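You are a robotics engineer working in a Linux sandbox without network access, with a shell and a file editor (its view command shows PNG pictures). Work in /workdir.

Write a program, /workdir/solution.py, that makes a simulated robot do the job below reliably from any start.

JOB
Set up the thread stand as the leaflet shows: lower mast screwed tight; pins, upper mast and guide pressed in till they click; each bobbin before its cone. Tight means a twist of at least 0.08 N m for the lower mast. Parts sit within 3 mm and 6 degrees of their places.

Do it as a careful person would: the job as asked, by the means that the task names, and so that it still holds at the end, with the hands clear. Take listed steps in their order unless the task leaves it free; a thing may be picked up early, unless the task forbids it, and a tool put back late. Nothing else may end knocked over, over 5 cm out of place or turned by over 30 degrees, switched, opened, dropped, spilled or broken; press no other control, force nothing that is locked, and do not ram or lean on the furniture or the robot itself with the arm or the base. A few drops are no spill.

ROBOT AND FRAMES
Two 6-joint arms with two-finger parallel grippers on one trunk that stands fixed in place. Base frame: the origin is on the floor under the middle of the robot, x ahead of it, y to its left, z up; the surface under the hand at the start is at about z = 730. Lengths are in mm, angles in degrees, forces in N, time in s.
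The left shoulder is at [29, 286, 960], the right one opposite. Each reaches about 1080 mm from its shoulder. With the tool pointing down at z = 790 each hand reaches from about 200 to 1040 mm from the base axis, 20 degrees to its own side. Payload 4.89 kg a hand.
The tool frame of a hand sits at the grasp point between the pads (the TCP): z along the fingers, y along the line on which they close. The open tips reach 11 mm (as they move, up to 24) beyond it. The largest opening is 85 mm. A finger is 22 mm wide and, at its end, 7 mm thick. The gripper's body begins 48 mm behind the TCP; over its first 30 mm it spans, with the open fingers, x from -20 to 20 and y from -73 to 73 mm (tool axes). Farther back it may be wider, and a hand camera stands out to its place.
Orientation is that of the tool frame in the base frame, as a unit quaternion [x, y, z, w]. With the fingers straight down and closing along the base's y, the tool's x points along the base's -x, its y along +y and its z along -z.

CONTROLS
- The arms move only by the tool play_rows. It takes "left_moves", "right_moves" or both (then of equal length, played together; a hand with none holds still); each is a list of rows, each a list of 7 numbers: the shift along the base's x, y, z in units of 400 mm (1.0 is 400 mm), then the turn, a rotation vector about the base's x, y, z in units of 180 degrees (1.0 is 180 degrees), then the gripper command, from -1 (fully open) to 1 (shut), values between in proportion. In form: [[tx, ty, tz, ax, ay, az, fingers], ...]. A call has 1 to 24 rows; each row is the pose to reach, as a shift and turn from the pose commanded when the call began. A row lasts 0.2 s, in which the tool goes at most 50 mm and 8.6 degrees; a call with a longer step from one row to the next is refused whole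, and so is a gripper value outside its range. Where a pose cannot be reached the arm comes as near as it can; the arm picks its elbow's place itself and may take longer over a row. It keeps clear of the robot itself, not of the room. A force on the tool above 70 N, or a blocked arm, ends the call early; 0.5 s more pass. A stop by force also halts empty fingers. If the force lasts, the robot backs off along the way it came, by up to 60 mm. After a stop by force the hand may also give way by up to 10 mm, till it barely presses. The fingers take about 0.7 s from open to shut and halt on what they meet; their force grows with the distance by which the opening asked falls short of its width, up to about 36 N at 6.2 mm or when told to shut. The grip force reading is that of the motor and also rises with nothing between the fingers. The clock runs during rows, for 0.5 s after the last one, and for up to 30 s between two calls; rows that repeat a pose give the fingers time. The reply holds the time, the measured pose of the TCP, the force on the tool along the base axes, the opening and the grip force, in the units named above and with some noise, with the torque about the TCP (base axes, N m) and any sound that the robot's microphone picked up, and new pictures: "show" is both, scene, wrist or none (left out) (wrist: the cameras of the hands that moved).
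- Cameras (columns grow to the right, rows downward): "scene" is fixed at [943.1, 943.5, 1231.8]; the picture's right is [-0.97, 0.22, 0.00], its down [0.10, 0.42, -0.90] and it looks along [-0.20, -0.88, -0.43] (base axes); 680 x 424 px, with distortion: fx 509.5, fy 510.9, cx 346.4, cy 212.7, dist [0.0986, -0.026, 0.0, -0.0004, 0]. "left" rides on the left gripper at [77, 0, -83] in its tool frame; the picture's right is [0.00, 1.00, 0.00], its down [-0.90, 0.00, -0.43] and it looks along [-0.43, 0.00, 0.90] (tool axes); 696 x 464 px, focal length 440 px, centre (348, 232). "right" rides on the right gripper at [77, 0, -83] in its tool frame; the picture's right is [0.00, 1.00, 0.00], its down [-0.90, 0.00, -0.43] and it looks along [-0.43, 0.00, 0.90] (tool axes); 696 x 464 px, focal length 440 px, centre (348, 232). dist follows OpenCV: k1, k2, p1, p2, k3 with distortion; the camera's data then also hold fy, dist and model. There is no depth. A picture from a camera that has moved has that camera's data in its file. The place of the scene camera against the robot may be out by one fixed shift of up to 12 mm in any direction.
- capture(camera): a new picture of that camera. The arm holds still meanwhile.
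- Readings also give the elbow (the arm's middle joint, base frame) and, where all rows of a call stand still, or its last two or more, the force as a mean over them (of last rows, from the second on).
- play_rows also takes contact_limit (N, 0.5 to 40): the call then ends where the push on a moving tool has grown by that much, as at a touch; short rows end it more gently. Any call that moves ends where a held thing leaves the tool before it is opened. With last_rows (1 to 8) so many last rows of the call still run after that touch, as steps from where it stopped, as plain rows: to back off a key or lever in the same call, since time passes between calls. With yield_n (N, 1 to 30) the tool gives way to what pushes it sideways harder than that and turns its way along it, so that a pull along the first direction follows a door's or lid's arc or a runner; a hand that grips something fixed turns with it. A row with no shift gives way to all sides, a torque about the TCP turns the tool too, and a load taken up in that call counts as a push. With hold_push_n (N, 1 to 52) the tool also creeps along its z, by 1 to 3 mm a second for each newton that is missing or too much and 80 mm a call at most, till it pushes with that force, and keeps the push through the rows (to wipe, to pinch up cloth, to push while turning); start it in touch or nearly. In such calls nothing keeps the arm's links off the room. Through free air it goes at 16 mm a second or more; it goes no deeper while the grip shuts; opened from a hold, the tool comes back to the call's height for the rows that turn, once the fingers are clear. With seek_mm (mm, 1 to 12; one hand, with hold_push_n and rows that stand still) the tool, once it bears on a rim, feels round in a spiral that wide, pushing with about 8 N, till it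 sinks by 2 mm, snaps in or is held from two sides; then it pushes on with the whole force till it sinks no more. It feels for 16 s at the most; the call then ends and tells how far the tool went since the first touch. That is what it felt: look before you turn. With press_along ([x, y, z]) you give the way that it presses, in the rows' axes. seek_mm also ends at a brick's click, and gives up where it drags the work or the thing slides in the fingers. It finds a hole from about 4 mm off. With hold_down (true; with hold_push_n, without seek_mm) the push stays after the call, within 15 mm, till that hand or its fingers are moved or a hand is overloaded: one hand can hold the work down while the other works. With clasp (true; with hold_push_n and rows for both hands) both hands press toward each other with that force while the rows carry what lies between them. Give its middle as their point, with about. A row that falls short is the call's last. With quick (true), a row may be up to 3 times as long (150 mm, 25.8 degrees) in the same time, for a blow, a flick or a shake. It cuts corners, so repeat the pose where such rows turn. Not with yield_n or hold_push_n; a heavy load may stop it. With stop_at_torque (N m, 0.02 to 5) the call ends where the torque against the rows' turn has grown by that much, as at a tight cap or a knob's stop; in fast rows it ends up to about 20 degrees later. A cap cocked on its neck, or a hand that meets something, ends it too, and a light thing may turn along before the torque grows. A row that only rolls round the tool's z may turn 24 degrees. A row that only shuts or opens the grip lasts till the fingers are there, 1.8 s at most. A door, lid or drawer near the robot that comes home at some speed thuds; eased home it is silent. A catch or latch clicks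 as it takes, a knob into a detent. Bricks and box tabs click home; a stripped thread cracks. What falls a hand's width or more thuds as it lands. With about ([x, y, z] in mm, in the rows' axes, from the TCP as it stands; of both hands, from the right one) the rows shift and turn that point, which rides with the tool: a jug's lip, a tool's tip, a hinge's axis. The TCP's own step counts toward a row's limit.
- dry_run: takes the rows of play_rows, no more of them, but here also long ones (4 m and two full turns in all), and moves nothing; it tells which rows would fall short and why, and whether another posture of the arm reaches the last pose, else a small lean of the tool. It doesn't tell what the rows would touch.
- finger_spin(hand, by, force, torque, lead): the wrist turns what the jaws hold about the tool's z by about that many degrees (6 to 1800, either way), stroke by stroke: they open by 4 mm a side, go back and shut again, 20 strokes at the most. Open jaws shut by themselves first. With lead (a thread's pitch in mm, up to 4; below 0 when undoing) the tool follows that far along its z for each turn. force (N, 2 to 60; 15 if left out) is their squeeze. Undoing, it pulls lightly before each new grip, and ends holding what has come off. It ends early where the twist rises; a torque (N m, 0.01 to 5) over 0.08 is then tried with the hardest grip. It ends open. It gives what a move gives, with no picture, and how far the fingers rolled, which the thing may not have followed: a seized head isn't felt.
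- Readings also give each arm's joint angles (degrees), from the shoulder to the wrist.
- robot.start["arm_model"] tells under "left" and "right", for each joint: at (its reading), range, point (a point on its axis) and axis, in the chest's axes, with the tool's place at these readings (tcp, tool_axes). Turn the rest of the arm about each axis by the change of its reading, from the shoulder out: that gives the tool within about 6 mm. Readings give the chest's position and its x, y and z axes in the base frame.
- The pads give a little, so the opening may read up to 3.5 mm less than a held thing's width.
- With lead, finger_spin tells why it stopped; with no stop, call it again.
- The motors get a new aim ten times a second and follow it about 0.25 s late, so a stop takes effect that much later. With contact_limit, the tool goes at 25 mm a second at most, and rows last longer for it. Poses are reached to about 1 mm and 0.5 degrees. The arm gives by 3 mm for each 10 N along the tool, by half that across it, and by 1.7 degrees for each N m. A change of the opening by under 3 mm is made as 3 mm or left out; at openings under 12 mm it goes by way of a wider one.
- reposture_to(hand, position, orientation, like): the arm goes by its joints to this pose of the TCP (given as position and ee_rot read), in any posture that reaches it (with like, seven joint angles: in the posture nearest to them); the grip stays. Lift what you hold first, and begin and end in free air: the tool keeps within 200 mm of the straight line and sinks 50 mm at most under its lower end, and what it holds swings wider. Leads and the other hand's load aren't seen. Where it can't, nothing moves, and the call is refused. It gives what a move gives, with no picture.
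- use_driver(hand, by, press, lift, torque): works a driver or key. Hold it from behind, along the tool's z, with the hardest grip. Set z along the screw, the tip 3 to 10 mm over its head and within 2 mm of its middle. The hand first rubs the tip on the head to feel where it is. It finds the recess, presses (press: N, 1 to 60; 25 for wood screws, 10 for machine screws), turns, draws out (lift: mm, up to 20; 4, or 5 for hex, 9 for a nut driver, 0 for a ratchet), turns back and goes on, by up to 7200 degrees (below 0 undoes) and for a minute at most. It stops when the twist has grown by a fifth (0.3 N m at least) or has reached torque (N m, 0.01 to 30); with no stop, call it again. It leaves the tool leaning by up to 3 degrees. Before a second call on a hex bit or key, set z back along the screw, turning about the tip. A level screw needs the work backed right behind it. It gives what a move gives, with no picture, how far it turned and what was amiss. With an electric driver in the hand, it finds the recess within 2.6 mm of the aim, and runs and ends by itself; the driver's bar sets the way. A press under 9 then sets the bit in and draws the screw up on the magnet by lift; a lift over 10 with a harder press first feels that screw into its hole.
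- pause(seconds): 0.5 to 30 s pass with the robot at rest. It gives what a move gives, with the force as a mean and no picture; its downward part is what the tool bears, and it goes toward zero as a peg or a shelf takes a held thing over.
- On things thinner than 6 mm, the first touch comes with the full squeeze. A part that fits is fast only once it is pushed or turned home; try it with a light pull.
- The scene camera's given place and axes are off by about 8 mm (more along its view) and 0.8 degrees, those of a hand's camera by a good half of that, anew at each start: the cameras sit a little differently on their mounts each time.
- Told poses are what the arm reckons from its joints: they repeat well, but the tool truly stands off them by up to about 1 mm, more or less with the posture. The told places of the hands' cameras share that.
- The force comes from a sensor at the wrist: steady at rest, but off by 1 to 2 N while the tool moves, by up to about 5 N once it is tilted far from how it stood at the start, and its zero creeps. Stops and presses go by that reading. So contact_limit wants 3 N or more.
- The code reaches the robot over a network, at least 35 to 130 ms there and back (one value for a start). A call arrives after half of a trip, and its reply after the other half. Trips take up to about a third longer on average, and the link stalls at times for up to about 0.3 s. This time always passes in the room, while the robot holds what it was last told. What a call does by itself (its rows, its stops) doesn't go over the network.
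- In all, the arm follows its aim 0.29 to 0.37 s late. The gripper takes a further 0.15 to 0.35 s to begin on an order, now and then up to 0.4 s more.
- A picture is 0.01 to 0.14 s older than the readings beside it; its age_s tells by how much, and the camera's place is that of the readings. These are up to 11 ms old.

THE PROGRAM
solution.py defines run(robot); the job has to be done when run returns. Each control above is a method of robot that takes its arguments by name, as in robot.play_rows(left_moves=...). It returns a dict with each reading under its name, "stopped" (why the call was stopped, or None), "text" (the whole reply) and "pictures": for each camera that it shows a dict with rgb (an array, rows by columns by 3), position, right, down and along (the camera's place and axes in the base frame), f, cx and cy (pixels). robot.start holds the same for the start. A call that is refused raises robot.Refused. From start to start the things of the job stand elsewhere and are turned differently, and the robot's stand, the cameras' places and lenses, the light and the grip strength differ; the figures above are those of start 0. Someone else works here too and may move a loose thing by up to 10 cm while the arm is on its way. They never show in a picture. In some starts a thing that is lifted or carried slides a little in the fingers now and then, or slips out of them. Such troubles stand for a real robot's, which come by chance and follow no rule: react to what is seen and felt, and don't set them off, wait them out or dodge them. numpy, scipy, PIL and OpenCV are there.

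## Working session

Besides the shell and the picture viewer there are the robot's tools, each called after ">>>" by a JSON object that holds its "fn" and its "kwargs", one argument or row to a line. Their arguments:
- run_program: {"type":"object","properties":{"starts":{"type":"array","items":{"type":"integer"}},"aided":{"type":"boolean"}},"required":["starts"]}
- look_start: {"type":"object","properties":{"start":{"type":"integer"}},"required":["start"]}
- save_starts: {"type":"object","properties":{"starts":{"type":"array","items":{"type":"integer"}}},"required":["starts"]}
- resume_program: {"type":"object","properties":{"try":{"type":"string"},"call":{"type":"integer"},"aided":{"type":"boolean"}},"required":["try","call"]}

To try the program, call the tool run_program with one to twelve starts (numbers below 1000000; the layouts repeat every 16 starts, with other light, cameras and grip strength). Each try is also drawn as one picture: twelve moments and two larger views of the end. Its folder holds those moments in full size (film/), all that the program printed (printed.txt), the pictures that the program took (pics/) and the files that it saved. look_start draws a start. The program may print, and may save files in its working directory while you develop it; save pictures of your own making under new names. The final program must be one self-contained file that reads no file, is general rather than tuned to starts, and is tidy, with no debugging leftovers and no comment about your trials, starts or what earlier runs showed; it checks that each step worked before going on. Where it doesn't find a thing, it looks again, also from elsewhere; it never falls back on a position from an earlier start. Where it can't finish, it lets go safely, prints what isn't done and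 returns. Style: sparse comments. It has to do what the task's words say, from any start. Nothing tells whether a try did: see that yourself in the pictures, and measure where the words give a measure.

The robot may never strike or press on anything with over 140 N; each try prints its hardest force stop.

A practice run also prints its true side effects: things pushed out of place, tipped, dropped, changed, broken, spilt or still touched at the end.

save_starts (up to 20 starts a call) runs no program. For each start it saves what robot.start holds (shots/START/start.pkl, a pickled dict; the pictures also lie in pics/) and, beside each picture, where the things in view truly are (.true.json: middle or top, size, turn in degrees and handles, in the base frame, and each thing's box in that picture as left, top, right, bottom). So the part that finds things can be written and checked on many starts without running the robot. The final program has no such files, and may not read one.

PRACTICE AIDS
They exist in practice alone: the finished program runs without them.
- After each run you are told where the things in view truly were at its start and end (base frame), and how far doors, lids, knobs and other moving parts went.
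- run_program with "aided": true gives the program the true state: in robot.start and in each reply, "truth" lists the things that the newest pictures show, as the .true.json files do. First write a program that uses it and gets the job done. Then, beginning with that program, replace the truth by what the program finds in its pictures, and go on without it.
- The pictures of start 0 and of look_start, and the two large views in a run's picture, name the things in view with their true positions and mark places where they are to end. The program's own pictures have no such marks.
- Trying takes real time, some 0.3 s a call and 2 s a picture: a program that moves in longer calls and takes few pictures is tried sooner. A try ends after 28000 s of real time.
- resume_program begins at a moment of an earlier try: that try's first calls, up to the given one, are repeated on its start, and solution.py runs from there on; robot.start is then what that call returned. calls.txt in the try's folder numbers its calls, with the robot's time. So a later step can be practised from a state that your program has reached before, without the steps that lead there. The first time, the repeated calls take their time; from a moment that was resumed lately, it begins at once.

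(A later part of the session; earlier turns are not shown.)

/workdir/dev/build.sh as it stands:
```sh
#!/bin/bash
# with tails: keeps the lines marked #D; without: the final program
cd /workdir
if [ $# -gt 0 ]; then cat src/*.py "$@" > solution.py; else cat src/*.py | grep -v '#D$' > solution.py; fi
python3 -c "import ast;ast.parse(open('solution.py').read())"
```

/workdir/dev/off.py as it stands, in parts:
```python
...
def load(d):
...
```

```bash
cd /workdir && cat src/50*.py
```

```text
# ---------------------------------------------------------------- seeing

class View:
    def __init__(self, picture, hand):
        self.picture, self.hand, self.opening = picture, hand, hand.opening
        axes = Rotation.from_matrix(np.c_[picture["right"], picture["down"], picture["along"]]).as_matrix()
        self.told = pose(picture["position"], axes)
        self.tool = self.told @ inv(CAMERA)
        self.lens = np.array([[picture["f"], 0, picture["cx"]], [0, picture["f"], picture["cy"]], [0, 0, 1]])
        self.maps = {}

    @property
    def camera(self):
        return self.told @ self.hand.mount

    def project(self, points):
        camera = self.camera
        q = (points - camera[:3, 3]) @ camera[:3, :3]
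        return np.clip(q[..., :2] / np.maximum(q[..., 2:], 1), -1.5, 1.5) * self.lens[0, 0] + self.lens[:2, 2]

    def map(self, name):
        if name not in self.maps:
            self.maps[name] = self.unhidden(name == "around load") if name in ("open", "around load") else self.filtered(name)
        return self.maps[name]

    def read(self, name, pixels):
        flat = np.float32(pixels).reshape(-1, pixels.shape[-2], 2)
        values = cv2.remap(self.map(name), flat, None, cv2.INTER_LINEAR)
        return values.reshape(pixels.shape[:-1] + values.shape[2:])

    def sees(self, points):
        return self.read("open", self.project(points)) > 0.9

    def unhidden(self, holding):
        """1 where the fingers don't hide the scene."""
        mask = np.zeros(self.picture["rgb"].shape[:2], np.float32)
        mask[4:-4, 4:-4] = 1
        y, z = self.opening / 2, fingertip(self.opening)
        back = 6 if holding else -12
        for block in (grid([back, 12], [y - 0.5, y + 14], [z + 1, z - 50]),
                      grid([back, 14], [y + 6, y + 36], [z - 38, z - 60]),
                      np.r_[grid([back * 1.7, 20], [y + 14], [z - 34]), grid([back * 1.7, 20], [y / 2 + 4], [-60])]):
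            for side in (-1, 1):
                corners = self.project(apply(self.tool, block * [1, side, 1]))
                cv2.fillConvexPoly(mask, cv2.convexHull(np.int32(corners)), 0)
        return mask

    def filtered(self, name):
        rgb = cv2.GaussianBlur(np.float32(self.picture["rgb"]), (0, 0), 0.7)
        if name == "tone":
            return np.sqrt(rgb + 4)
        if name == "gilt":
            return cv2.morphologyEx((rgb[..., 0] + rgb[..., 1]) / 2 - rgb[..., 2], cv2.MORPH_TOPHAT, np.ones((11, 11))) / 40
        r, g, b = cv2.split(np.log(rgb + 6))
        if name == "colour":
            return cv2.merge([g, r - g, b - g])
        lit = np.clip((b - np.median(b) + 0.3) / 0.5, 0, 1)
        warm, cool = np.percentile((b - r)[lit > 0.5], (25, 96))
        return lit * np.clip((b - r - warm) / max(cool - warm, 0.3), 0, 1)


def match_edges(view, shape, T, reach, held, screens):
    """Looks across each edge of the shape at pose T for the picture's edge (for the gilding: its line).
    Returns the points, the pixels a millimetre's move of each would make, the misses in pixels and the strengths."""
    camera = view.camera
    points, ways = shape.outline(apply(inv(T), camera[:3, 3]))
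    points, ways = apply(T, points), ways @ T[:3, :3].T
    pixels = view.project(points)
    keep = (view.read("around load" if held else "open", pixels) > 0.9) & in_sight(points, camera[:3, 3], screens)
    points, ways, pixels = points[keep], ways[keep], pixels[keep]
    if not len(points):
        return points, points, np.zeros(0), np.zeros(0)
    along = unit(view.project(points + 0.1 * ways) - pixels)
    across = along[:, ::-1] * [1, -1]
    offsets = np.arange(-reach - 1, reach + 1.1, 0.5)
    probes = pixels[:, None] + offsets[:, None] * across[:, None]
    if shape is BASE_GILDING:
        signal = sum(view.read("gilt", probes + d * along[:, None]) for d in (-1, 0, 1)) / 3
        signal = (signal[:, :-2] + signal[:, 1:-1] + signal[:, 2:]) / 3
    elif shape is MAT_EDGES:
        blue = view.read("blue", probes)
        signal = 8 * abs(blue[:, 2:] - blue[:, :-2])
    else:
        tone = sum(view.read("tone", probes + d * along[:, None]) for d in (-1, 0, 1)) / 3
        signal = norm(tone[:, 2:] - tone[:, :-2], axis=2) / 0.6
    before, middle, after, offsets = signal[:, :-2], signal[:, 1:-1], signal[:, 2:], offsets[2:-2]
    peaks = np.where((middle >= before) & (middle > after), middle / (middle + 1), 0)
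    pick = np.arange(len(points)), np.argmax(peaks * np.exp(-0.5 * (offsets / reach) ** 2), 1)
    bow = np.maximum(2 * middle[pick] - before[pick] - after[pick], 1e-6)
    miss = offsets[pick[1]] + np.clip(0.25 * (after[pick] - before[pick]) / bow, -0.25, 0.25)
    pull = np.stack([np.sum((view.project(points + 0.1 * d) - pixels) * across, 1) for d in (X, Y, Z)], 1) / 0.1
    return points, pull, miss, np.minimum(2 * peaks[pick], 1)


def fit(shape, T, views, leeway, reaches=(5, 4, 3, 2, 2), screens=(), pivot=0, held=False, hand=None):
    """Draws the shape from pose T onto the views' edges. leeway: how far it may be off along and about x, y, z (of the
    tool if held, else of the base frame), turning at the height pivot. With a hand, its camera's mount is fitted too.
    Returns the pose and the share of its edges that the pictures bear out."""
    frame = views[0].tool[:3, :3] if held else np.eye(3)
    spread = np.r_[leeway[:3], np.radians(leeway[3:])]
    prior = np.zeros((12, 12))
    prior[:6, :6] = np.kron(np.eye(2), frame.T) / spread[:, None]
    prior[6:, 6:] = np.diag(np.repeat([1 / 5, 1 / 0.01] if hand else [1e4, 1e4], 3))
    start = now = T @ shift(z=pivot)
    for reach in reaches:
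        rows, misses, strengths = [], [], []
        for view in views:
            points, pull, miss, strength = match_edges(view, shape, now @ shift(z=-pivot), reach, held, screens)
            axes, eye = view.camera[:3, :3], view.camera[:3, 3]
            rows.append(np.c_[pull, np.cross(points - now[:3, 3], pull), -pull @ axes, -np.cross(points - eye, pull) @ axes])
            misses.append(miss)
            strengths.append(strength)
        if sum(map(len, rows)) < 12:
            return T, 0
        rows, misses, strengths = np.vstack(rows), np.concatenate(misses), np.concatenate(strengths)
        back = prior @ np.r_[twist_between(now, start), twist_between(hand.mount, np.eye(4)) if hand else np.zeros(6)]
        step = np.zeros(12)
        for slack in (reach, reach / 2, reach / 4, reach / 4):
            weights = strengths / (1 + ((misses - rows @ step) / slack) ** 2) / 2
            step = np.linalg.solve(rows.T * weights @ rows + prior.T @ prior, rows.T * weights @ misses + prior.T @ back)
        now = twisted(now, step[:6])
        if hand:
            hand.mount = hand.mount @ twisted(np.eye(4), step[6:])
    return now @ shift(z=-pivot), np.mean(strengths * np.exp(-0.5 * (misses - rows @ step) ** 2))


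class Plan:
    """The views drawn onto level planes over a frame, in square cells; rows run along its y."""
    PAD = 80

    def __init__(self, views, frame, half, cell):
        self.views, self.frame, self.half, self.cell = views, frame, np.array(half), cell
        self.size = tuple(int(2 * h / cell) + 1 for h in half)
        self.slices = {}

    def place(self, spot):
        return self.frame @ shift(*np.array(spot) * self.cell - self.half)

    def draw(self, view, name, height=0):
        warp = view.lens @ (inv(view.camera) @ self.place((0, 0)) @ shift(z=height))[:3, [0, 1, 3]] * [self.cell, self.cell, 1]
        return cv2.warpPerspective(view.map(name), warp, self.size, flags=cv2.INTER_LINEAR | cv2.WARP_INVERSE_MAP)

    def match(self, name, level, pattern, reach, yaws):
        """Slides and turns pattern(x, y) over the mean of a map, less level. Returns the best pose."""
        seen = [self.draw(view, "open") for view in self.views]
        plan = sum(s * (np.minimum(self.draw(v, name), 1) - level) for s, v in zip(seen, self.views)) / np.maximum(sum(seen), 1)
        x, y = np.meshgrid(*[np.arange(-(reach // self.cell), reach // self.cell + 1) * self.cell] * 2)
        found = []
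        for yaw in yaws:
            c, s = turn(Z, yaw)[:2, 0]
            match = cv2.filter2D(plan, -1, np.float32(pattern(c * x + s * y, c * y - s * x)), borderType=cv2.BORDER_CONSTANT)
            found.append((match.max(), cv2.minMaxLoc(match)[3], yaw))
        _, spot, yaw = max(found)
        return self.place(spot) @ turn(Z, yaw)

    def edges(self, height):
        """The edges on which the views agree at this height, as vectors of twice the gradient's angle."""
        if height not in self.slices:
            total, count = 0, 0.5
            for view in self.views:
                seen, tone = cv2.erode(self.draw(view, "open", height), None), self.draw(view, "tone", height)
                gx, gy = cv2.Sobel(tone, -1, 1, 0, scale=1 / 8), cv2.Sobel(tone, -1, 0, 1, scale=1 / 8)
                a, b = (gx * gx - gy * gy) @ np.ones(3, np.float32), (gx * gy) @ np.full(3, 2, np.float32)
                total, count = total + np.array([a, b]) * (seen / (cv2.magnitude(a, b) + 0.2)), count + seen
            self.slices[height] = np.pad(total / count, ((0, 0), (self.PAD,) * 2, (self.PAD,) * 2))
        return self.slices[height]

    def points(self):
        return apply(self.frame, grid(*(np.arange(n) * self.cell - h for n, h in zip(self.size, self.half)), [0]))

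    def candidates(self, shape, rests, allowed, count):
        """The poses, each one of the rests slid over the plan, at which the shape's outline from above fits best."""
        scores = np.zeros((len(rests), *self.size[::-1]), np.float32)
        for score, rest in zip(scores, rests):
            points, ways = shape.outline(apply(inv(rest), 3000 * Z))
            points, ways = apply(rest, points), ways @ rest[:3, :3].T
            level = abs(ways[:, 2]) < 0.75
            for (x, y, z), way in zip(points[level], ways[level]):
                i, j = self.PAD + round(y / self.cell), self.PAD + round(x / self.cell)
                a, b = self.edges(4 * round(z / 4))[:, i:i + self.size[1], j:j + self.size[0]]
                twice = 2 * np.arctan2(way[1], way[0])
                cv2.scaleAdd(a, -np.cos(twice) / level.sum(), score, score)
                cv2.scaleAdd(b, -np.sin(twice) / level.sum(), score, score)
        best = scores.max(0) * allowed.reshape(self.size).T
        peaks = np.argwhere((best == cv2.dilate(best, np.ones((11, 11)))) & (best > 0.2))
        peaks = peaks[np.argsort(-best[tuple(peaks.T)])][:count]
        return [self.place((j, i)) @ rests[scores[:, i, j].argmax()] for i, j in peaks]


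def facing_robot(T):
    """T or T turned half round, whichever has its y point away from the robot."""
    return T if T[:2, 1] @ T[:2, 3] > 0 else T @ turn(Z, 180)


def find_mat(views):
    def pattern(x, y):
        beyond = np.maximum(abs(x) - 422, abs(y) - 157)
        inside, around = beyond < 0, (beyond > 0) & (beyond < 40)
        return inside / inside.sum() - around / around.sum()

    plan = Plan(views, shift(630, 0, TABLE_Z + MAT_HEIGHT), (560, 1100), 10)
    return facing_robot(plan.match("blue", 0.3, pattern, 540, range(0, 180, 2)))


def find_base(view, mat):
    def pattern(x, y):
        off = np.min([abs(np.maximum(abs(x) - 117.5, abs(y) - 67.5))] + [abs(np.hypot(x - u, y) - 8.25) for u in ROW], 0)
        line, halo = np.exp(-(off / 2.5) ** 2), np.exp(-(off / 9) ** 2)
        return line / line.sum() - halo / halo.sum()

    base = Plan([view], mat @ shift(z=BASE_HEIGHT), (330, 250), 2).match("gilt", 0, pattern, 150, range(-90, 90, 2))
    return fit(BASE_GILDING, base, [view], (10, 10, 10, 1, 1, 3), (8, 6, 4, 3, 2))


def resting(shape, tilt, yaw_step, ground):
    """Poses of a shape with this tilt that touch the height ground, its middle over the origin."""
    T = turn(X, tilt) @ shift(*-shape.middle)
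    lowest = min(apply(T @ p.place, np.c_[0 * p.radii, side * p.radii, p.heights])[:, 2].min() for p in shape.pieces for side in (-1, 1))
    return [turn(Z, yaw) @ moved(T, (ground - lowest) * Z) for yaw in range(0, 360, yaw_step)]


def best_views(kind, T, views, count=6):
    """The nearest of the views that show most of a part."""
    body = apply(T, kind.shape.balls[:, :3])
    showing = [view for view in views if view.sees(body).mean() > 0.7]
    return sorted(showing, key=lambda view: norm(view.camera[:3, 3] - T[:3, 3]))[:count]


def colour_match(kind, T, views, mat):
    """How well the colour at T, against that of the mat close by, suits this kind: 0 to 1."""
    ground = apply(mat, grid(np.arange(-410, 411, 12), np.arange(-145, 146, 12), [0]))
    ground = ground[np.argsort(norm(ground - T[:3, 3], axis=1))]
    colours = []
    for view in views:
        body, around = apply(T, kind.shape.balls[:, :3]), view.project(ground[view.sees(ground)][:500].tolist() + [T[:3, 3]])
        around = view.read("colour", around)
        around = around[around[:, 2] - around[:, 1] >= np.median(around[:, 2] - around[:, 1])][:100]
        colours.append(np.median(view.read("colour", view.project(body[view.sees(body)])), 0) - np.median(around, 0))
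    return np.exp(-0.5 * np.sum(((np.median(colours, 0) - kind.colour) / [0.8, 0.4, 0.5]) ** 2))
```

```bash
cd /workdir && cat src/60*.py
```

```text
# ---------------------------------------------------------------- knowing the table

SURVEY = ((-360, -70), (-360, 130), (-120, 100), (120, 100), (360, 130), (360, -70), (120, -90), (-120, -90))


class Bench:
    """What stands where, and the looking that keeps this up to date."""

    def __init__(self, robot):
        self.robot = robot
        self.hands = [Hand(robot, side) for side in SHOULDERS]
        self.hand = self.mat = self.stand = None
        self.parts = [Part(kind) for kind, _ in STEPS]
        self.racks = []

    def missing(self):
        held = [hand.load.part for hand in self.hands if hand.load]
        return [part for part in self.parts if part.pose is None and part not in held]

    def things(self, but=None):
        things = [(part.kind.shape, part.pose) for part in self.parts if part.pose is not None and part is not but]
        if self.stand is not None:
            things += [(STUD, self.stand @ shift(0, STUD_Y))] + [(PEG, self.stand @ shift(x, PEG_Y)) for x in ROW]
        return things + self.racks

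    def ground(self):
        """The table, the mat and the stand's base."""
        solids = [box(-2000, 2000, -2000, 2000, -100, -MAT_HEIGHT, self.mat), box(-430, 430, -165, 165, -20, 0, self.mat)]
        return solids + ([] if self.stand is None else [box(-123, 123, -73, 73, -BASE_HEIGHT, 0, self.stand)])

    def obstacles(self, hand, but=None):
        solids = furniture(self.mat) + solids_of(self.things(but))
        other = self.hands[hand is self.hands[0]]
        if hand is self.hand:
            solids += [(pose(b[:3]), (b[3] + 15, 0, b[3] + 15)) for b in other.balls(other.pose[None])[0] if b[3] > 20]
        return solids

    def travel(self, goal, hand=None):
        """An empty hand crosses above everything; a load is carried as low as is free."""
        hand = hand or self.hand
        near = norm(goal[:3, 3] - hand.pose[:3, 3]) < 60
        lowest = 0 if near or hand.load and not self.missing() else self.mat[2, 3] + 170
        hand.follow(route(hand, goal, self.ground() + self.obstacles(hand), lowest))

    def look(self, point, distance, **wishes):
        """A view of point from about this distance, in a list that is empty if the hand can't get one."""
        solids = self.obstacles(self.hand) + [box(-2000, 2000, -2000, 2000, -20, 120, self.mat)]
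        for goal in viewpoints(self.hand, point, distance, solids, **wishes)[:4]:
            try:
                self.travel(goal)
                return [self.hand.snap()]
            except Lost:
                continue
        return []

    def survey(self, spots, distance=390, tilt=-28):
        return [view for x, y in spots for view in self.look(apply(self.mat, [x, y, 0]), distance, tilt=tilt)]

    def park(self, hand):
        """Draws the hand in and swings it outwards until it is well away from the mat."""
        side = 1 if hand.side == "left" else -1
        for swing in range(-15, 76, 15):
            goal = shift(*SHOULDERS[hand.side]) @ turn(Z, side * swing) @ shift(400, 0, 170) @ FINGERS_DOWN
            x, y, _ = apply(inv(self.mat), goal[:3, 3])
            if np.hypot(max(abs(x) - 450, 0), max(abs(y - 50) - 230, 0)) > 330:
                break
        if norm(goal[:3, 3] - hand.pose[:3, 3]) > 20:
            self.travel(goal, hand)

    def use(self, hand):
        if hand is not self.hand:
            self.park(self.hands[hand is self.hands[0]])
            self.hand = hand
        if self.stand is not None and not hand.calibrated:
            self.calibrate(self.survey(((-130, 50), (130, 50), (0, -100))))

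    def move_stand(self, stand):
        for part in self.parts:
            if part.seated:
                part.pose = stand @ inv(self.stand) @ part.pose
        self.stand = stand

    def calibrate(self, views):
        """Finds how the camera truly sits on the hand, from views of the base's gilding from all round."""
        middle = self.stand[:3, 3]
        outward = heading(middle - SHOULDERS[self.hand.side])
        for yaw, tilt, distance in ((140, 15, 280), (70, -15, 300), (0, 30, 300), (-70, -15, 300), (-140, 15, 280)):
            views += self.look(middle, distance, yaw=outward + yaw, tilt=tilt)
        stand, support = fit(BASE_GILDING, self.stand, views, (10, 10, 5, 0.05, 0.05, 2), (12, 10, 8, 6, 4, 3, 2, 2),
                             self.things(), hand=self.hand)
        print("calib", self.hand.side, len(views), round(support, 2), stand[:3, 3].round(1), round(heading(stand[:3, 0]), 2))  #D
        if support < 0.5:
            self.hand.mount = np.eye(4)
            raise Lost(f"the {self.hand.side} camera doesn't see the base well")
        self.move_stand(stand)
        self.hand.calibrated = True

    def get_bearings(self):
        """Finds the mat and the base, looking farther afield if need be, and then the parts."""
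        views = [View(self.robot.start["pictures"][hand.side], hand) for hand in self.hands]
        self.mat = find_mat(views)
        for afield in ([], [(600, 600), (650, 100)], [(650, -100), (600, -600)], [(350, 800), (850, 300)]):
            spots = [np.array([x, y, TABLE_Z]) for x, y in afield]
            middle = np.mean(spots, 0) if spots else self.mat[:3, 3]
            self.use(min(self.hands, key=lambda hand: norm(SHOULDERS[hand.side] - middle)))
            views += [view for spot in spots for view in self.look(spot, 520)]
            self.mat = find_mat(views)
            above = self.survey([(0, 0)], 500)
            views += above
            self.mat = find_mat(views)
            stand, support = find_base(above[0], self.mat) if above else (None, 0)
            if support > 0.55:
                break
        else:
            raise Lost("the base is nowhere in sight")
        self.stand = facing_robot(stand)
        views = above + self.survey(SURVEY)
        self.calibrate(views)
        self.mat[2, 3] = self.stand[2, 3] - BASE_HEIGHT
        self.mat = fit(MAT_EDGES, self.mat, views, (15, 15, 0.01, 0.01, 0.01, 3), (24, 16, 12, 8, 5, 3))[0]
        print("mat", (inv(self.stand) @ self.mat)[:3, 3].round(1))  #D
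        self.spot(views)
        if self.missing():
            self.search()

    def level(self, kind, T):
        """T set upright on the table, mat or base if it nearly is so, else None."""
        if angle(T[:3, 2], Z) < (3 if kind.shape.size > 40 else 9):
            for top in self.mat[2, 3] + np.array([-MAT_HEIGHT, 0, BASE_HEIGHT]):
                if abs(T[2, 3] - top) < 2.5:
                    return moved(aligned(T, Z), (top - T[2, 3]) * Z)

    def refit(self, part, T, views, reaches=(5, 4, 3, 2, 2)):
        """A loose part's pose near T by these views, and how well they bear it out."""
        kind, screens = part.kind, self.things(part)
        upright = self.level(kind, T)
        if upright is None:
            return fit(kind.shape, T, views, (3, 3, 3, 5, 5, 5), reaches, screens, kind.shape.middle[2])
        sway = 1.5 if kind.rack else 0.1
        return fit(kind.shape, T if kind.rack else upright, views, (3, 3, 0.3, sway, sway, 3), reaches, screens)

    def guesses(self, plan, kind, fallen):
        """Likely poses of a part: standing or leaning over an edge, or else fallen."""
        points = plan.points()
        off_mat, off_base = (np.max(abs(apply(inv(frame), points)[:, :2]) - half, 1)
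                             for frame, half in ((self.mat, (430, 165)), (self.stand, (123, 73))))
        x, y, _ = apply(inv(self.mat), points).T
        free = (abs(x) > 215) | (y < 172)
        for part in self.parts:
            if part.pose is not None and not part.seated:
                free &= norm((points - apply(part.pose, part.kind.shape.middle))[:, :2], axis=1) > 10
        shape, fine = kind.shape, 3 if kind is GUIDE else 360
        standing = Shape(*shape.pieces, *kind.rack.pieces) if kind.rack else shape
        grounds = [(0, (off_mat < 6) & (off_base > -6), off_base), (-MAT_HEIGHT, off_mat > -12, off_mat), (BASE_HEIGHT, off_base < 6, None)]
        for ground, region, off_step in grounds[:3 if fallen else 1 if kind is GUIDE else 2]:
            tries = [(standing, resting(shape, 0, fine, ground), region)]
            if shape.size < 35 and off_step is not None and (fallen or ground):
                leaning = resting(shape, 18, 90, ground) + resting(shape, 33, 90, ground)
                tries.append((shape, leaning, region & (off_step < 20)))
            if fallen:
                tries.append((shape, resting(shape, kind.lying, int(np.clip(240 / shape.size, 3, 12)), ground), region))
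            for outline, rests, allowed in tries:
                yield from plan.candidates(outline, rests, allowed & free, 12 if outline is not shape else 5)

    def spot(self, views):
        """Finds missing parts in the views, by outline and colour; the best-seen get first claim on a place."""
        plan = Plan(views, self.mat @ shift(0, 45), (500, 270), 2)
        for fallen in (False, True):
            found, seen = [], {}
            for part in {part.kind: part for part in self.missing()}.values():
                kind = part.kind
                if kind.shape not in seen:
                    seen[kind.shape] = []
                    for T in self.guesses(plan, kind, fallen):
                        near = best_views(kind, T, views)
                        screens = self.things() + [(kind.rack, T)] * bool(kind.rack and T[2, 2] > 0.9)
                        T, support = fit(kind.shape, T, near, (4, 4, 3, 6, 6, 4), (5, 4, 3, 2), screens, kind.shape.middle[2])
                        if support > 0.55:
                            seen[kind.shape].append((T, support, near))
                found += [(support * colour_match(kind, T, near, self.mat) ** 0.5, kind, T, near) for T, support, near in seen[kind.shape]]
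            for score, kind, T, near in sorted(found, key=lambda f: -f[0]):
                part = next((part for part in self.missing() if part.kind is kind), None)
                balls = kind.shape.balls_at(T)[None]
                others = [(p.kind.shape, p.pose) for p in self.parts if p.pose is not None]
                if part and score > 0.58 and clearance(balls, solids_of(others))[0] > -2.5 and clearance(balls, self.ground())[0] > -5:
                    part.pose = self.refit(part, T, near)[0]
                    print("  spot", kind.name, round(score, 2), apply(inv(self.stand), part.pose[:3, 3]).round(), round(angle(part.pose[:3, 2], Z)))  #D
                    if kind.rack and T[2, 2] > 0.9 and all(norm(T[:2, 3] - R[:2, 3]) > 10 for _, R in self.racks):
                        self.racks.append((kind.rack, aligned(part.pose, Z)))

    def review(self, views):
        """Checks the loose parts against the views; one that is not where it was becomes missing."""
        for part in self.parts:
            near = [] if part.pose is None or part.seated else best_views(part.kind, part.pose, views)
            if near:
                T, support = self.refit(part, part.pose, near)
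                part.pose = T if support > 0.55 else None

    def search(self, point=None):
        """Looks for what is missing: round point if one is given, then all over the mat, then aslant."""
        rounds = [(SURVEY, 390, -28), (SURVEY, 330, 15)]
        if point is not None:
            middle = apply(inv(self.mat), point)[:2]
            rounds.insert(0, (middle + [(-90, -50), (90, -50), (0, 90)], 330, -28))
        views = []
        for spots, distance, tilt in rounds:
            views += self.survey(spots, distance, tilt)
            self.review(views)
            self.spot(views)
            if not self.missing():
                break
```

```bash
cd /workdir && cat src/70*.py
```

```text
# ---------------------------------------------------------------- the job

PROBES = [np.zeros(3)] + [r * turn(Z, a)[:3, 0] for r, n in ((1.1, 6), (2.2, 10)) for a in np.arange(n) * 360 / n]
TIGHT = 0.16    # N m


class Job(Bench):
    def stance(self, hand, part, place, grasps, rise):
        return stance(hand, part.kind, place, grasps, rise, self.ground(), self.obstacles(hand, part))

    def plan(self, parts, place, travel):
        """The part, hand and grasp with which one of the parts is best taken to place, or None."""
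        best, choice = np.inf, None
        for hand in sorted(self.hands, key=lambda hand: hand is not self.hand):
            for cost, grasps in grips(parts[0].kind):
                cost += 0 if hand is self.hand else 3
                if cost >= best:
                    break
                put = None
                for part in parts:
                    take = self.stance(hand, part, part.pose, grasps, 25)
                    if cost + take.min() < best:
                        put = self.stance(hand, part, place, grasps, travel) if put is None else put
                        eyes = (part.pose @ grasps @ shift(z=-STAND_OFF) @ CAMERA)[:, :3, 3]
                        body = part.kind.shape.balls_at(part.pose)[::3, :3]
                        take += [3 * np.mean(~in_sight(body, eye, self.things(part))) if np.isfinite(t) else 0 for t, eye in zip(take, eyes)]
                        total = cost + take + (put if part.kind is GUIDE else put.min())
                        if total.min() < best:
                            best, choice = total.min(), (part, hand, grasps[total.argmin()])
        if choice: print("plan", choice[0].kind.name, choice[1].side, "cost %.1f tilt %.0f" % (best, np.degrees(np.arcsin(-choice[2][2, 0]))), "tip %.1f" % (choice[2] @ [0, 0, fingertip(choice[0].kind.width), 1])[2])  #D
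        return choice

    def grip(self, part, grasp):
        """Takes a last look at the part from close by, then closes the fingers on it."""
        hand, kind = self.hand, part.kind
        hand.set_fingers(kind.width + SPARE)
        self.travel(part.pose @ grasp @ shift(z=-STAND_OFF))
        T, support = self.refit(part, part.pose, [hand.snap()], (10, 8, 6, 4, 3, 2))
        print("  close look %.2f" % support, (T[:3, 3] - part.pose[:3, 3]).round(1), round(angle(T[:3, 2], part.pose[:3, 2]), 1))  #D
        if support < 0.5:
            raise Lost("it is not where it was")
        part.pose = T if kind is GUIDE else pose(T[:3, 3], aligned(part.pose, T[:3, 2])[:3, :3])
        goal = part.pose @ grasp
        hand.move(goal @ shift(z=-STAND_OFF + 15))
        if hand.feel(goal[:3, 3] - hand.pose[:3, 3], 6, 5) and norm(goal[:3, 3] - hand.pose[:3, 3]) > 2:
            raise Lost("the fingers met something on their way to it")
        hand.set_fingers(0)
        print("  grip %.1f of %.1f" % (hand.opening, kind.width))  #D
        if not -4.5 < hand.opening - kind.width < 4:
            raise Lost(f"the fingers closed to {hand.opening:.0f} mm, not on it")
        hand.load = Load(part, inv(hand.pose) @ part.pose, hand.opening)

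    def take(self, part, grasp):
        self.grip(part, grasp)
        up = part.pose[:3, 2] if part.kind.rack and part.pose[2, 2] > 0.9 else Z
        part.pose = None
        self.hand.move(moved(self.hand.pose, 32 * up), 8)
        self.check_load(self.hand.snap())

    def check_load(self, view):
        """Measures how the part lies in the fingers; between the pads it can only slide and swivel."""
        load = self.hand.load
        kind = load.part.kind

        def fitted(inside, reaches):
            T, support = fit(kind.shape, view.tool @ inside, [view], (2, 0.3, 2, 0.3, 3, 3 if kind is GUIDE else 0.3), reaches,
                             self.things(), kind.hold, held=True)
            return support, inv(view.tool) @ T

        support, inside = fitted(load.inside, (10, 8, 6, 4, 3, 2))
        d = twist_between(load.inside @ shift(z=kind.hold), inside @ shift(z=kind.hold)); print("  in hand %.2f" % support, d[:3].round(1), np.degrees(d[3:]).round(1))  #D
        if support > 0.35:
            load.inside = inside

    def target(self, place):
        """The tallest thing that stands at place: what a part is put over. None for a hole."""
        things = [(shape, T) for shape, T in self.things() if norm(T[:2, 3] - place[:2, 3]) < 5]
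        return max(things, key=lambda thing: thing[1][2, 3] + thing[0].top, default=None)

    def sighting(self, tool, entry):
        """A free pose near tool from which the load doesn't hide the point entry."""
        hand, load = self.hand, self.hand.load
        shifts = grid(range(-40, 41, 20), range(-40, 41, 20), (0, 25, 50))
        poses = np.array([moved(tool, s) for s in shifts[np.argsort(norm(shifts, axis=1))]])
        gaps = clearance(hand.balls(poses, load=load.balls()), self.ground() + self.obstacles(hand))
        ring = entry + 7 * SPINS[::3, :3, 0]
        for T in poses[(gaps > min(gaps[0] - 0.5, 10)) & (posture(hand.side, poses)[0] < 0.95)]:
            x, y, z = apply(inv(T @ CAMERA), ring).T
            things = [(load.part.kind.shape, T @ load.inside)] + [t for t in self.things() if norm(t[1][:2, 3] - entry[:2]) > 5]
            if np.all((abs(x / z) < 0.6) & (y / z > -0.45) & (y / z < 0.1) & in_sight(ring, (T @ CAMERA)[:3, 3], things)):
                return T
        return tool

    def tool_at(self, place, travel):
        """The best pose of the tool for putting its load at place."""
        hand, load = self.hand, self.hand.load
        grasps = (SPINS[:1] if load.part.kind is GUIDE else SPINS) @ inv(load.inside)
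        cost = self.stance(hand, load.part, place, grasps, travel)
        cost += abs(posture(hand.side, place @ grasps)[1] - posture(hand.side, hand.pose[None])[1]) / 200
        return place @ grasps[cost.argmin()] if np.isfinite(cost.min()) else None

    def line_up(self, seat):
        """Brings the load over its seat (in the stand's frame), measuring load and seat in one picture."""
        hand, load = self.hand, self.hand.load
        kind = load.part.kind
        for _ in range(4):
            place = self.stand @ seat
            tool = self.tool_at(place, kind.travel)
            if tool is None:
                raise Lost("it can't be put in place with this grip")
            entry = place[:3, 3] + (kind.travel + 6 * (kind is LOWER_MAST)) * Z
            self.travel(self.sighting(moved(tool, entry - place[:3, 3] + 10 * Z), entry))
            view = hand.snap()
            self.check_load(view)
            held = view.tool @ load.inside
            screens = self.things() + [(kind.shape, held)]
            stand, support = fit(BASE_GILDING, self.stand, [view], (1.5, 1.5, 1, 0.02, 0.02, 0.2), (8, 6, 4, 3, 2), screens)
            print("  stand %.2f" % support, (stand[:3, 3] - self.stand[:3, 3]).round(1))  #D
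            if support > 0.4:
                self.move_stand(stand)
            place = self.stand @ seat
            entry = place[:3, 3] + (kind.travel + 6 * (kind is LOWER_MAST)) * Z
            if target := self.target(place):
                shape, T = target
                others = [thing for thing in self.things() if thing[0] is not shape or norm(thing[1] - T) > 1] + screens[-1:]
                sway = 0.6 if shape.top > 50 else 0.05
                T, seen = fit(shape, T, [view], (0.6, 0.6, 0.1, sway, sway, 0.1), (6, 4, 3, 2), others)
                print("  target %.2f" % seen, (apply(T, shape.top * Z) - entry).round(1))  #D
                if seen > 0.4:
                    entry[:2], support = apply(T, shape.top * Z)[:2], max(support, seen)
            if support < 0.4:
                raise Lost("its seat is not where it was")
            askew = np.degrees(norm(twist_between(held, place)[3:])) if kind is GUIDE else angle(held[:3, 2], Z)
            if askew < 1.3:
                hand.move(moved(hand.pose, (entry - held[:3, 3]) * [1, 1, 0]), 8)
                return entry
        raise Lost("it doesn't hang straight in the fingers")

    def height(self):
        return (self.hand.pose @ self.hand.load.inside)[2, 3]

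    def insert(self, entry, bottom):
        """Feels the load's way in at the height entry, trying round about if it bears on the rim, and pushes it home."""
        hand, kind = self.hand, self.hand.load.part.kind
        hand.clicked = False
        hand.move(moved(hand.pose, (entry + 3 - self.height()) * Z), 8)
        for last, probe in zip(PROBES[:1] + PROBES, PROBES):
            if probe is not last:
                hand.move(moved(hand.pose, (entry + 3 - self.height()) * Z), 4)
                hand.move(moved(hand.pose, probe - last), 4)
            hand.feel((entry - 5 - self.height()) * Z, 4, 1.5)
            print("  probe", probe[:2].round(1), "sunk %.1f" % (entry - self.height()), hand.reply[hand.side + "_ft_force"])  #D
            if self.height() < entry - 2.8:
                break
        else:
            raise Lost("it doesn't go in")
        if self.height() > bottom + 15:
            hand.feel((bottom + 8 - self.height()) * Z, 10, 5)
            print("  slide left %.1f" % (self.height() - bottom), hand.reply[hand.side + "_ft_force"])  #D
        for force in (22, 30, 38) if kind.clicks else (5, 10):
            hand.feel((bottom - 3 - force / 3 - self.height()) * Z, force, 1.5)
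            print("  push", force, "left %.1f" % (self.height() - bottom), hand.clicked, hand.reply[hand.side + "_ft_force"])  #D
            if hand.clicked if kind.clicks else self.height() < bottom + 1.5:
                break

    def let_go(self):
        hand, load = self.hand, self.hand.load
        load.part.pose = hand.pose @ load.inside
        hand.set_fingers(load.width + SPARE)
        hand.move(hand.pose @ shift(z=-STAND_OFF), 12)

    def check_seat(self, part, place, views):
        """Is the part at place by these views? Its pose is kept as they show it."""
        kind = part.kind
        T, support = fit(kind.shape, part.pose, views, (1, 1, 1.5, 1, 1, 2), (8, 6, 4, 3, 2), self.things(part))
        askew = np.degrees(norm(twist_between(T, place)[3:])) if kind is GUIDE else angle(T[:3, 2], Z)
        print("  seat %.2f" % support, (inv(self.stand) @ T)[:3, 3].round(1), "askew %.1f" % askew)  #D
        if support > 0.35:
            part.pose = T
        return support > 0.35 and norm(T[:3, 3] - place[:3, 3]) < 2.5 and askew < 4

    def tighten(self, part):
        """Grips the lower mast from straight above and screws it down till the twist is there."""
        hand = self.hand
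        grasps = SPINS @ shift(z=part.kind.hold) @ FINGERS_DOWN @ shift(z=part.kind.depth - fingertip(part.kind.width))
        part.pose = aligned(part.pose, Z)
        cost = self.stance(hand, part, part.pose, grasps, 0) + abs(posture(hand.side, part.pose @ grasps)[1]) / 100
        self.grip(part, grasps[cost.argmin()])
        hand.load = None
        hand.play(paced(line(hand.pose, hand.pose @ turn(Z, 120)), 10), hold_push_n=5)
        for _ in range(4):
            reply = hand.note(self.robot.finger_spin(hand=hand.side, by=1800, force=20, torque=TIGHT, lead=1.25))
            print("  spin", reply["fingers rolled"], reply["stopped"], hand.pose[:3, 3].round(1))  #D
            if reply["stopped"]:
                break
        hand.set_fingers(part.kind.width + SPARE)
        hand.move(hand.pose @ shift(z=-STAND_OFF), 12)
        part.pose = moved(part.pose, (self.stand[2, 3] + 1 - part.pose[2, 3]) * Z)
        return "torque" in (reply["stopped"] or "")

    def seat(self, kind, seat):
        parts = [part for part in self.parts if part.kind is kind and part.pose is not None and not part.seated]
        choice = self.plan(parts, self.stand @ seat, kind.travel)
        if not choice:
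            raise Lost("no way to take it")
        part, hand, grasp = choice
        self.use(hand)
        self.take(part, grasp)
        entry = self.line_up(seat)
        self.insert(entry[2], entry[2] - kind.travel)
        self.let_go()
        if kind is LOWER_MAST:
            self.tighten(part)
        ok = self.check_seat(part, self.stand @ seat, [hand.snap()])
        print("  OK" if ok else "  NOT OK", "t %.0f" % hand.reply["time_s"])  #D
        part.seated = True


def run(robot):
    job = Job(robot)
    job.get_bearings()
    for kind, seat in STEPS:
        job.seat(kind, shift(*seat))
    job.look(job.stand[:3, 3] + 60 * Z, 330, tilt=30, yaw=heading(job.stand[:3, 1]))
    job.park(job.hand)
```

```bash
cd /workdir && dev/build.sh dev/rec.py && wc -l solution.py
```

```text
1247 solution.py
```

>>> {"fn": "run_program", "kwargs": {
  "starts": [0]
}}

```text
start 0: the program crashed; ended at 77 s after 38 calls; force stops 0; side effects: none; picture: runs/011_start0/film.png
truly, at the start (base frame, mm): stand base middle [725.0, 124.0, 754.0], turned -135.0 degrees; cone holder middle [840.0, 263.0, 759.0], turned -131.0 degrees; red thread cone middle [515.0, -262.0, 786.0], turned -139.0 degrees; spool cap middle [471.0, 97.0, 740.0], turned -7.0 degrees; red wound bobbin middle [866.0, 81.0, 745.0], turned -135.0 degrees; cone holder middle [996.0, 401.0, 759.0], turned 120.0 degrees; cream thread cone middle [857.0, 386.0, 786.0], turned -113.0 degrees; spool cap middle [634.0, 230.0, 749.0], turned -163.0 degrees; cream wound bobbin middle [762.0, -32.0, 745.0], turned -150.0 degrees; cone holder middle [561.0, 136.0, 759.0], turned -40.0 degrees; teal thread cone middle [899.0, 227.0, 786.0], turned 45.0 degrees; spool cap middle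 [721.0, 288.0, 749.0], turned -56.0 degrees; teal wound bobbin middle [750.0, -78.0, 745.0], turned -18.0 degrees; spool pin middle [1040.0, 240.0, 802.0], turned -135.0 degrees; spool pin middle [1001.0, 201.0, 802.0], turned -135.0 degrees; spool pin middle [962.0, 162.0, 802.0], turned -135.0 degrees
truly, at the end (base frame, mm): stand base middle [725.0, 124.0, 754.0], turned -135.0 degrees; cone holder middle [840.0, 263.0, 759.0], turned -131.0 degrees; red thread cone middle [515.0, -262.0, 786.0], turned -139.0 degrees; spool cap middle [471.0, 97.0, 740.0], turned -7.0 degrees; red wound bobbin middle [866.0, 81.0, 745.0], turned -135.0 degrees; cone holder middle [996.0, 401.0, 759.0], turned 120.0 degrees; cream thread cone middle [857.0, 386.0, 786.0], turned -113.0 degrees; spool cap middle [634.0, 230.0, 749.0], turned -163.0 degrees; cream wound bobbin middle [762.0, -32.0, 745.0], turned -150.0 degrees; cone holder middle [561.0, 136.0, 759.0], turned -40.0 degrees; teal thread cone middle [899.0, 227.0, 786.0], turned 45.0 degrees; spool cap middle [721.0, 288.0, 749.0], turned -56.0 degrees; teal wound bobbin middle [750.0, -78.0, 745.0], turned -18.0 degrees; spool pin middle [1040.0, 240.0, 802.0], turned -135.0 degrees; spool pin middle [1001.0, 201.0, 802.0], turned -135.0 degrees; spool pin middle [962.0, 162.0, 802.0], turned -135.0 degrees
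calib left 14 0.95 [724.4 123.9 753.8] -135.0
mat [  1.   23.5 -15.9]
  spot cap 0.86 [-113. -119.  -16.] 0
  spot red bobbin 0.86 [-70. 130. -16.] 0
  spot guide 0.85 [384.  46. -16.] 0
  spot cap 0.85 [ 199. -161.  -25.] 0
  spot lower mast 0.84 [275. 135. -16.] 0
  spot cone holder 0.84 [-388.   -5.  -16.] 0
  spot cap 0.84 [ -11. -139.  -17.] 0
  spot pin 0.83 [-306.  140.  -15.] 0
  spot cone holder 0.83 [-180.  -17.  -16.] 0
  spot cream bobbin 0.83 [ 84. 136. -16.] 0
  spot cone holder 0.81 [ 107. -124.  -16.] 0
  spot pin 0.81 [-251.  140.  -16.] 0
  spot pin 0.8 [-195.  140.  -15.] 0
  spot upper mast 0.78 [329. 125. -17.] 1
  spot teal bobbin 0.76 [125. 160. -15.] 0
  spot teal cone 0.73 [-196.   50.  -16.] 0
  spot red cone 0.72 [421. 126. -16.] 0
  spot cream cone 0.72 [-279.  -92.  -16.] 0
plan lower mast left cost 0.1 tilt 0 tip 70.0
  [v14 c32]  close look 0.86 [-0.1  0.1 -0. ] 0.5
  grip 14.0 of 14.0
  [v15 c37]  in hand 0.80 [-0.9  0.1  0.4] [ 0.3  0.7 -0. ]
  !! 38 stopped in row 8 (left hand): the held thing left the tool; the commanded pose is now the measured one
real 97 s, cpu 20 s
Traceback (most recent call last):
  File "solution.py", line 1242, in run
    try: _run(r)
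         ~~~~^^^
  File "solution.py", line 1206, in run
    job.seat(kind, shift(*seat))
    ~~~~~~~~^^^^^^^^^^^^^^^^^^^^
  File "solution.py", line 1192, in seat
    entry = self.line_up(seat)
  File "solution.py", line 1095, in line_up
    self.travel(self.sighting(moved(tool, entry - place[:3, 3] + 10 * Z), entry))
    ~~~~~~~~~~~^^^^^^^^^^^^^^^^^^^^^^^^^^^^^^^^^^^^^^^^^^^^^^^^^^^^^^^^^^^^^^^^^^
  File "solution.py", line 813, in travel
    hand.follow(route(hand, goal, self.ground() + self.obstacles(hand), lowest))
    ~~~~~~~~~~~^^^^^^^^^^^^^^^^^^^^^^^^^^^^^^^^^^^^^^^^^^^^^^^^^^^^^^^^^^^^^^^^^
  File "solution.py", line 390, in follow
    if self.play(poses + poses[-1:])["stopped"] or norm(self.pose[:3, 3] - poses[-1][:3, 3]) > 6:
       ~~~~~~~~~^^^^^^^^^^^^^^^^^^^^
  File "solution.py", line 383, in play
    raise Lost("it slipped out of the fingers")
<run_path>.Lost: it slipped out of the fingers
```

View /workdir/runs/011_start0/film.png

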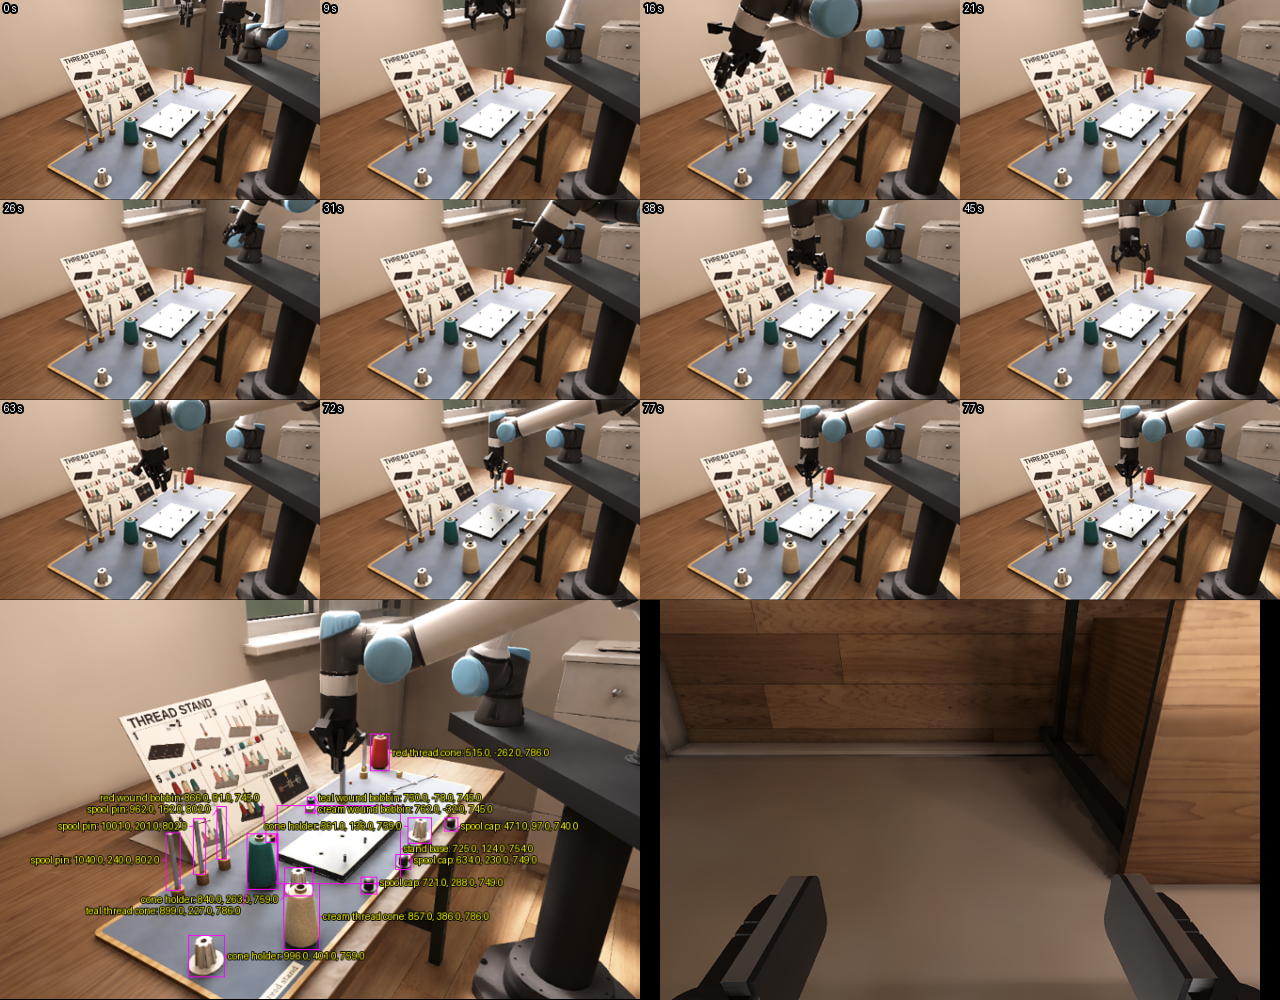

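```bash
cd /workdir && ls runs/011_start0 runs/011_start0/* | head -70; tail -8 runs/011_start0/calls.txt | cut -c1-400; python3 -c "
import pickle
r=pickle.load(open('runs/011_start0/rec.pkl','rb'))
for n,k,o in r['log'][-6:]:
    print(n,{a:(b if 'moves' not in a else len(b)) for a,b in k.items()}); print(o['text'][:900]); print()
"
```

```text
runs/011_start0/calls.txt
runs/011_start0/film.png
runs/011_start0/printed.txt
runs/011_start0/rec.pkl
runs/011_start0/solution.py

runs/011_start0:
calls.txt
film
film.png
pics
printed.txt
rec.pkl
solution.py

runs/011_start0/film:
00_0s.png
01_9s.png
02_16s.png
03_21s.png
04_26s.png
05_31s.png
06_38s.png
07_45s.png
08_63s.png
09_72s.png
10_77s.png
11_77s.png

runs/011_start0/pics:
000_left.json
000_left.png
000_right.json
000_right.png
000_scene.json
000_scene.png
004_left.json
004_left.png
006_left.json
006_left.png
009_left.json
009_left.png
011_left.json
011_left.png
014_left.json
014_left.png
016_left.json
016_left.png
019_left.json
019_left.png
021_left.json
021_left.png
024_left.json
024_left.png
026_left.json
026_left.png
029_left.json
029_left.png
031_left.json
031_left.png
034_left.json
034_left.png
036_left.json
036_left.png
040_left.json
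040_left.png
046_left.json
046_left.png
31 67.0 s play_rows
32 67.0 s capture
33 68.4 s play_rows
34 71.8 s play_rows
35 73.1 s play_rows
36 75.0 s play_rows
37 75.1 s capture
38 77.4 s play_rows
play_rows {'left_moves': 3}
time_s: 68.4
left_position: [626.5, -166.1, 886.5]
left_ee_rot: [0.923, 0.384, -0.001, 0.0]
left_ft_force: [0.3, -0.1, 0.9]
left_ft_torque: [0.02, 0.05, 0.01]
left_opening: 29.6
left_gripper_force: 0.0
left_joint angles: [36.5, 50.2, 0.0, 55.2, 105.3, 89.9, -98.4]
left_elbow: [318.0, 220.0, 1232.0]
right_position: [342.9, -702.6, 1129.6]
right_ee_rot: [0.382, 0.924, -0.001, 0.002]
right_ft_force: [0.5, -0.3, 0.3]
right_ft_torque: [0.04, 0.06, -0.01]
right_opening: 85.2
right_gripper_force: 0.1
right_joint angles: [-64.6, -15.9, 0.0, 105.5, 89.8, 90.0, -19.7]
right_elbow: [15.9, -312.1, 1369.1]
left joints allow a turn about the tool's z of: [70.0, -270.0]
chest position: [-0.1, -0.0, 959.9]
chest axes: [[1.0, 0.0, 0.0], [0.0, 1.0, 0.0], [0.0, 0.0, 1.0]]

play_rows {'left_moves': 13, 'contact_limit': 6}
time_s: 71.8
left_position: [626.8, -166.1, 831.2]
left_ee_rot: [0.923, 0.384, -0.001, 0.0]
left_ft_force: [0.1, 0.2, 0.0]
left_ft_torque: [-0.02, 0.01, 0.01]
left_opening: 29.6
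left_gripper_force: 0.0
left_joint angles: [36.5, 53.0, 0.0, 58.3, 111.2, 89.9, -98.4]
left_elbow: [329.0, 212.9, 1216.0]
right_position: [342.9, -702.6, 1129.6]
right_ee_rot: [0.382, 0.924, 0.0, 0.001]
right_ft_force: [0.6, -0.3, 0.2]
right_ft_torque: [0.05, 0.09, 0.0]
right_opening: 85.2
right_gripper_force: 0.0
right_joint angles: [-64.6, -15.9, 0.0, 105.5, 89.8, 90.0, -19.7]
right_elbow: [15.9, -312.1, 1369.1]
left joints allow a turn about the tool's z of: [70.0, -270.0]
chest position: [-0.1, -0.0, 959.9]
chest axes: [[1.0, 0.0, 0.0], [0.0, 1.0, 0.0], [0.0, 0.0, 1.0]]

play_rows {'left_moves': 1}
time_s: 73.1
left_position: [626.8, -166.1, 831.2]
left_ee_rot: [0.923, 0.384, -0.001, 0.0]
left_ft_force: [0.0, 0.5, -0.1]
left_mean force: [0.0, 0.22, 0.11]
left_ft_torque: [-0.05, 0.01, 0.01]
left_opening: 14.0
left_gripper_force: 36.1
left_joint angles: [36.5, 53.0, 0.0, 58.3, 111.2, 89.9, -98.4]
left_elbow: [329.0, 212.9, 1216.0]
right_position: [342.9, -702.6, 1129.6]
right_ee_rot: [0.382, 0.924, 0.0, 0.001]
right_ft_force: [0.7, -0.4, 0.2]
right_mean force: [0.57, -0.36, 0.17]
right_ft_torque: [0.06, 0.09, 0.0]
right_opening: 85.2
right_gripper_force: 0.1
right_joint angles: [-64.6, -15.9, 0.0, 105.5, 89.8, 90.0, -19.7]
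right_elbow: [15.9, -312.1, 1369.1]
left joints allow a turn about the tool's z of: [70.0, -270.0]
chest position: [-0.1, -0.0, 959.9]
chest axes: [[1.0, 0.0, 0.0], [0.0, 1.0, 0.0], [0.0, 0.0, 1.0]]

play_rows {'left_moves': 6}
time_s: 75.0
left_position: [626.6, -166.2, 863.3]
left_ee_rot: [0.923, 0.384, -0.001, 0.0]
left_ft_force: [-0.3, 0.0, -1.5]
left_ft_torque: [0.01, -0.05, -0.02]
left_opening: 14.0
left_gripper_force: 35.5
left_joint angles: [36.5, 51.2, 0.0, 56.7, 107.8, 89.9, -98.4]
left_elbow: [322.1, 217.0, 1226.1]
right_position: [343.0, -702.6, 1129.6]
right_ee_rot: [0.382, 0.924, 0.0, 0.001]
right_ft_force: [0.7, -0.4, 0.1]
right_ft_torque: [0.06, 0.1, 0.0]
right_opening: 85.2
right_gripper_force: 0.0
right_joint angles: [-64.6, -15.9, 0.0, 105.5, 89.8, 90.0, -19.7]
right_elbow: [15.9, -312.1, 1369.1]
left joints allow a turn about the tool's z of: [70.0, -270.0]
chest position: [-0.1, -0.0, 959.9]
chest axes: [[1.0, 0.0, 0.0], [0.0, 1.0, 0.0], [0.0, 0.0, 1.0]]

capture {'camera': 'left'}
taken

play_rows {'left_moves': 13}
time_s: 77.4
left_position: [706.3, 5.3, 868.8]
left_ee_rot: [0.887, 0.462, -0.002, 0.003]
left_ft_force: [0.2, 0.0, 0.1]
left_ft_torque: [0.02, 0.03, 0.0]
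left_opening: 0.0
left_gripper_force: 28.6
left_joint angles: [22.5, 44.0, 0.0, 69.3, 113.4, 89.7, -102.3]
left_elbow: [329.9, 299.9, 1265.9]
right_position: [342.8, -702.6, 1129.6]
right_ee_rot: [0.382, 0.924, 0.0, 0.001]
right_ft_force: [0.7, -0.4, 0.1]
right_ft_torque: [0.07, 0.08, 0.01]
right_opening: 85.2
right_gripper_force: 0.1
right_joint angles: [-64.6, -15.9, 0.0, 105.5, 89.8, 90.0, -19.7]
right_elbow: [15.9, -312.1, 1369.1]
left joints allow a turn about the tool's z of: [70.0, -270.0]
chest position: [-0.2, -0.0, 959.9]
chest axes: [[1.0, 0.0, 0.0001], [0.0, 1.0, 0.0], [-0.0001, 0.0, 1.0]]
stopped in row 8 (left hand): the held thing left the tool; the commanded pose is now the measured one
```

```bash
cd /workdir && python3 -c "
import cv2,numpy as np
ims=[cv2.imread('runs/011_start0/film/'+n) for n in ('09_72s.png','10_77s.png','11_77s.png')]
print([i.shape for i in ims])
c=[cv2.resize(i[100:330,270:480],None,fx=2.5,fy=2.5,interpolation=cv2.INTER_CUBIC) for i in ims]
cv2.imwrite('/tmp/a.png',np.hstack(c))
"
```

```text
[(400, 640, 3), (400, 640, 3), (400, 640, 3)]
```

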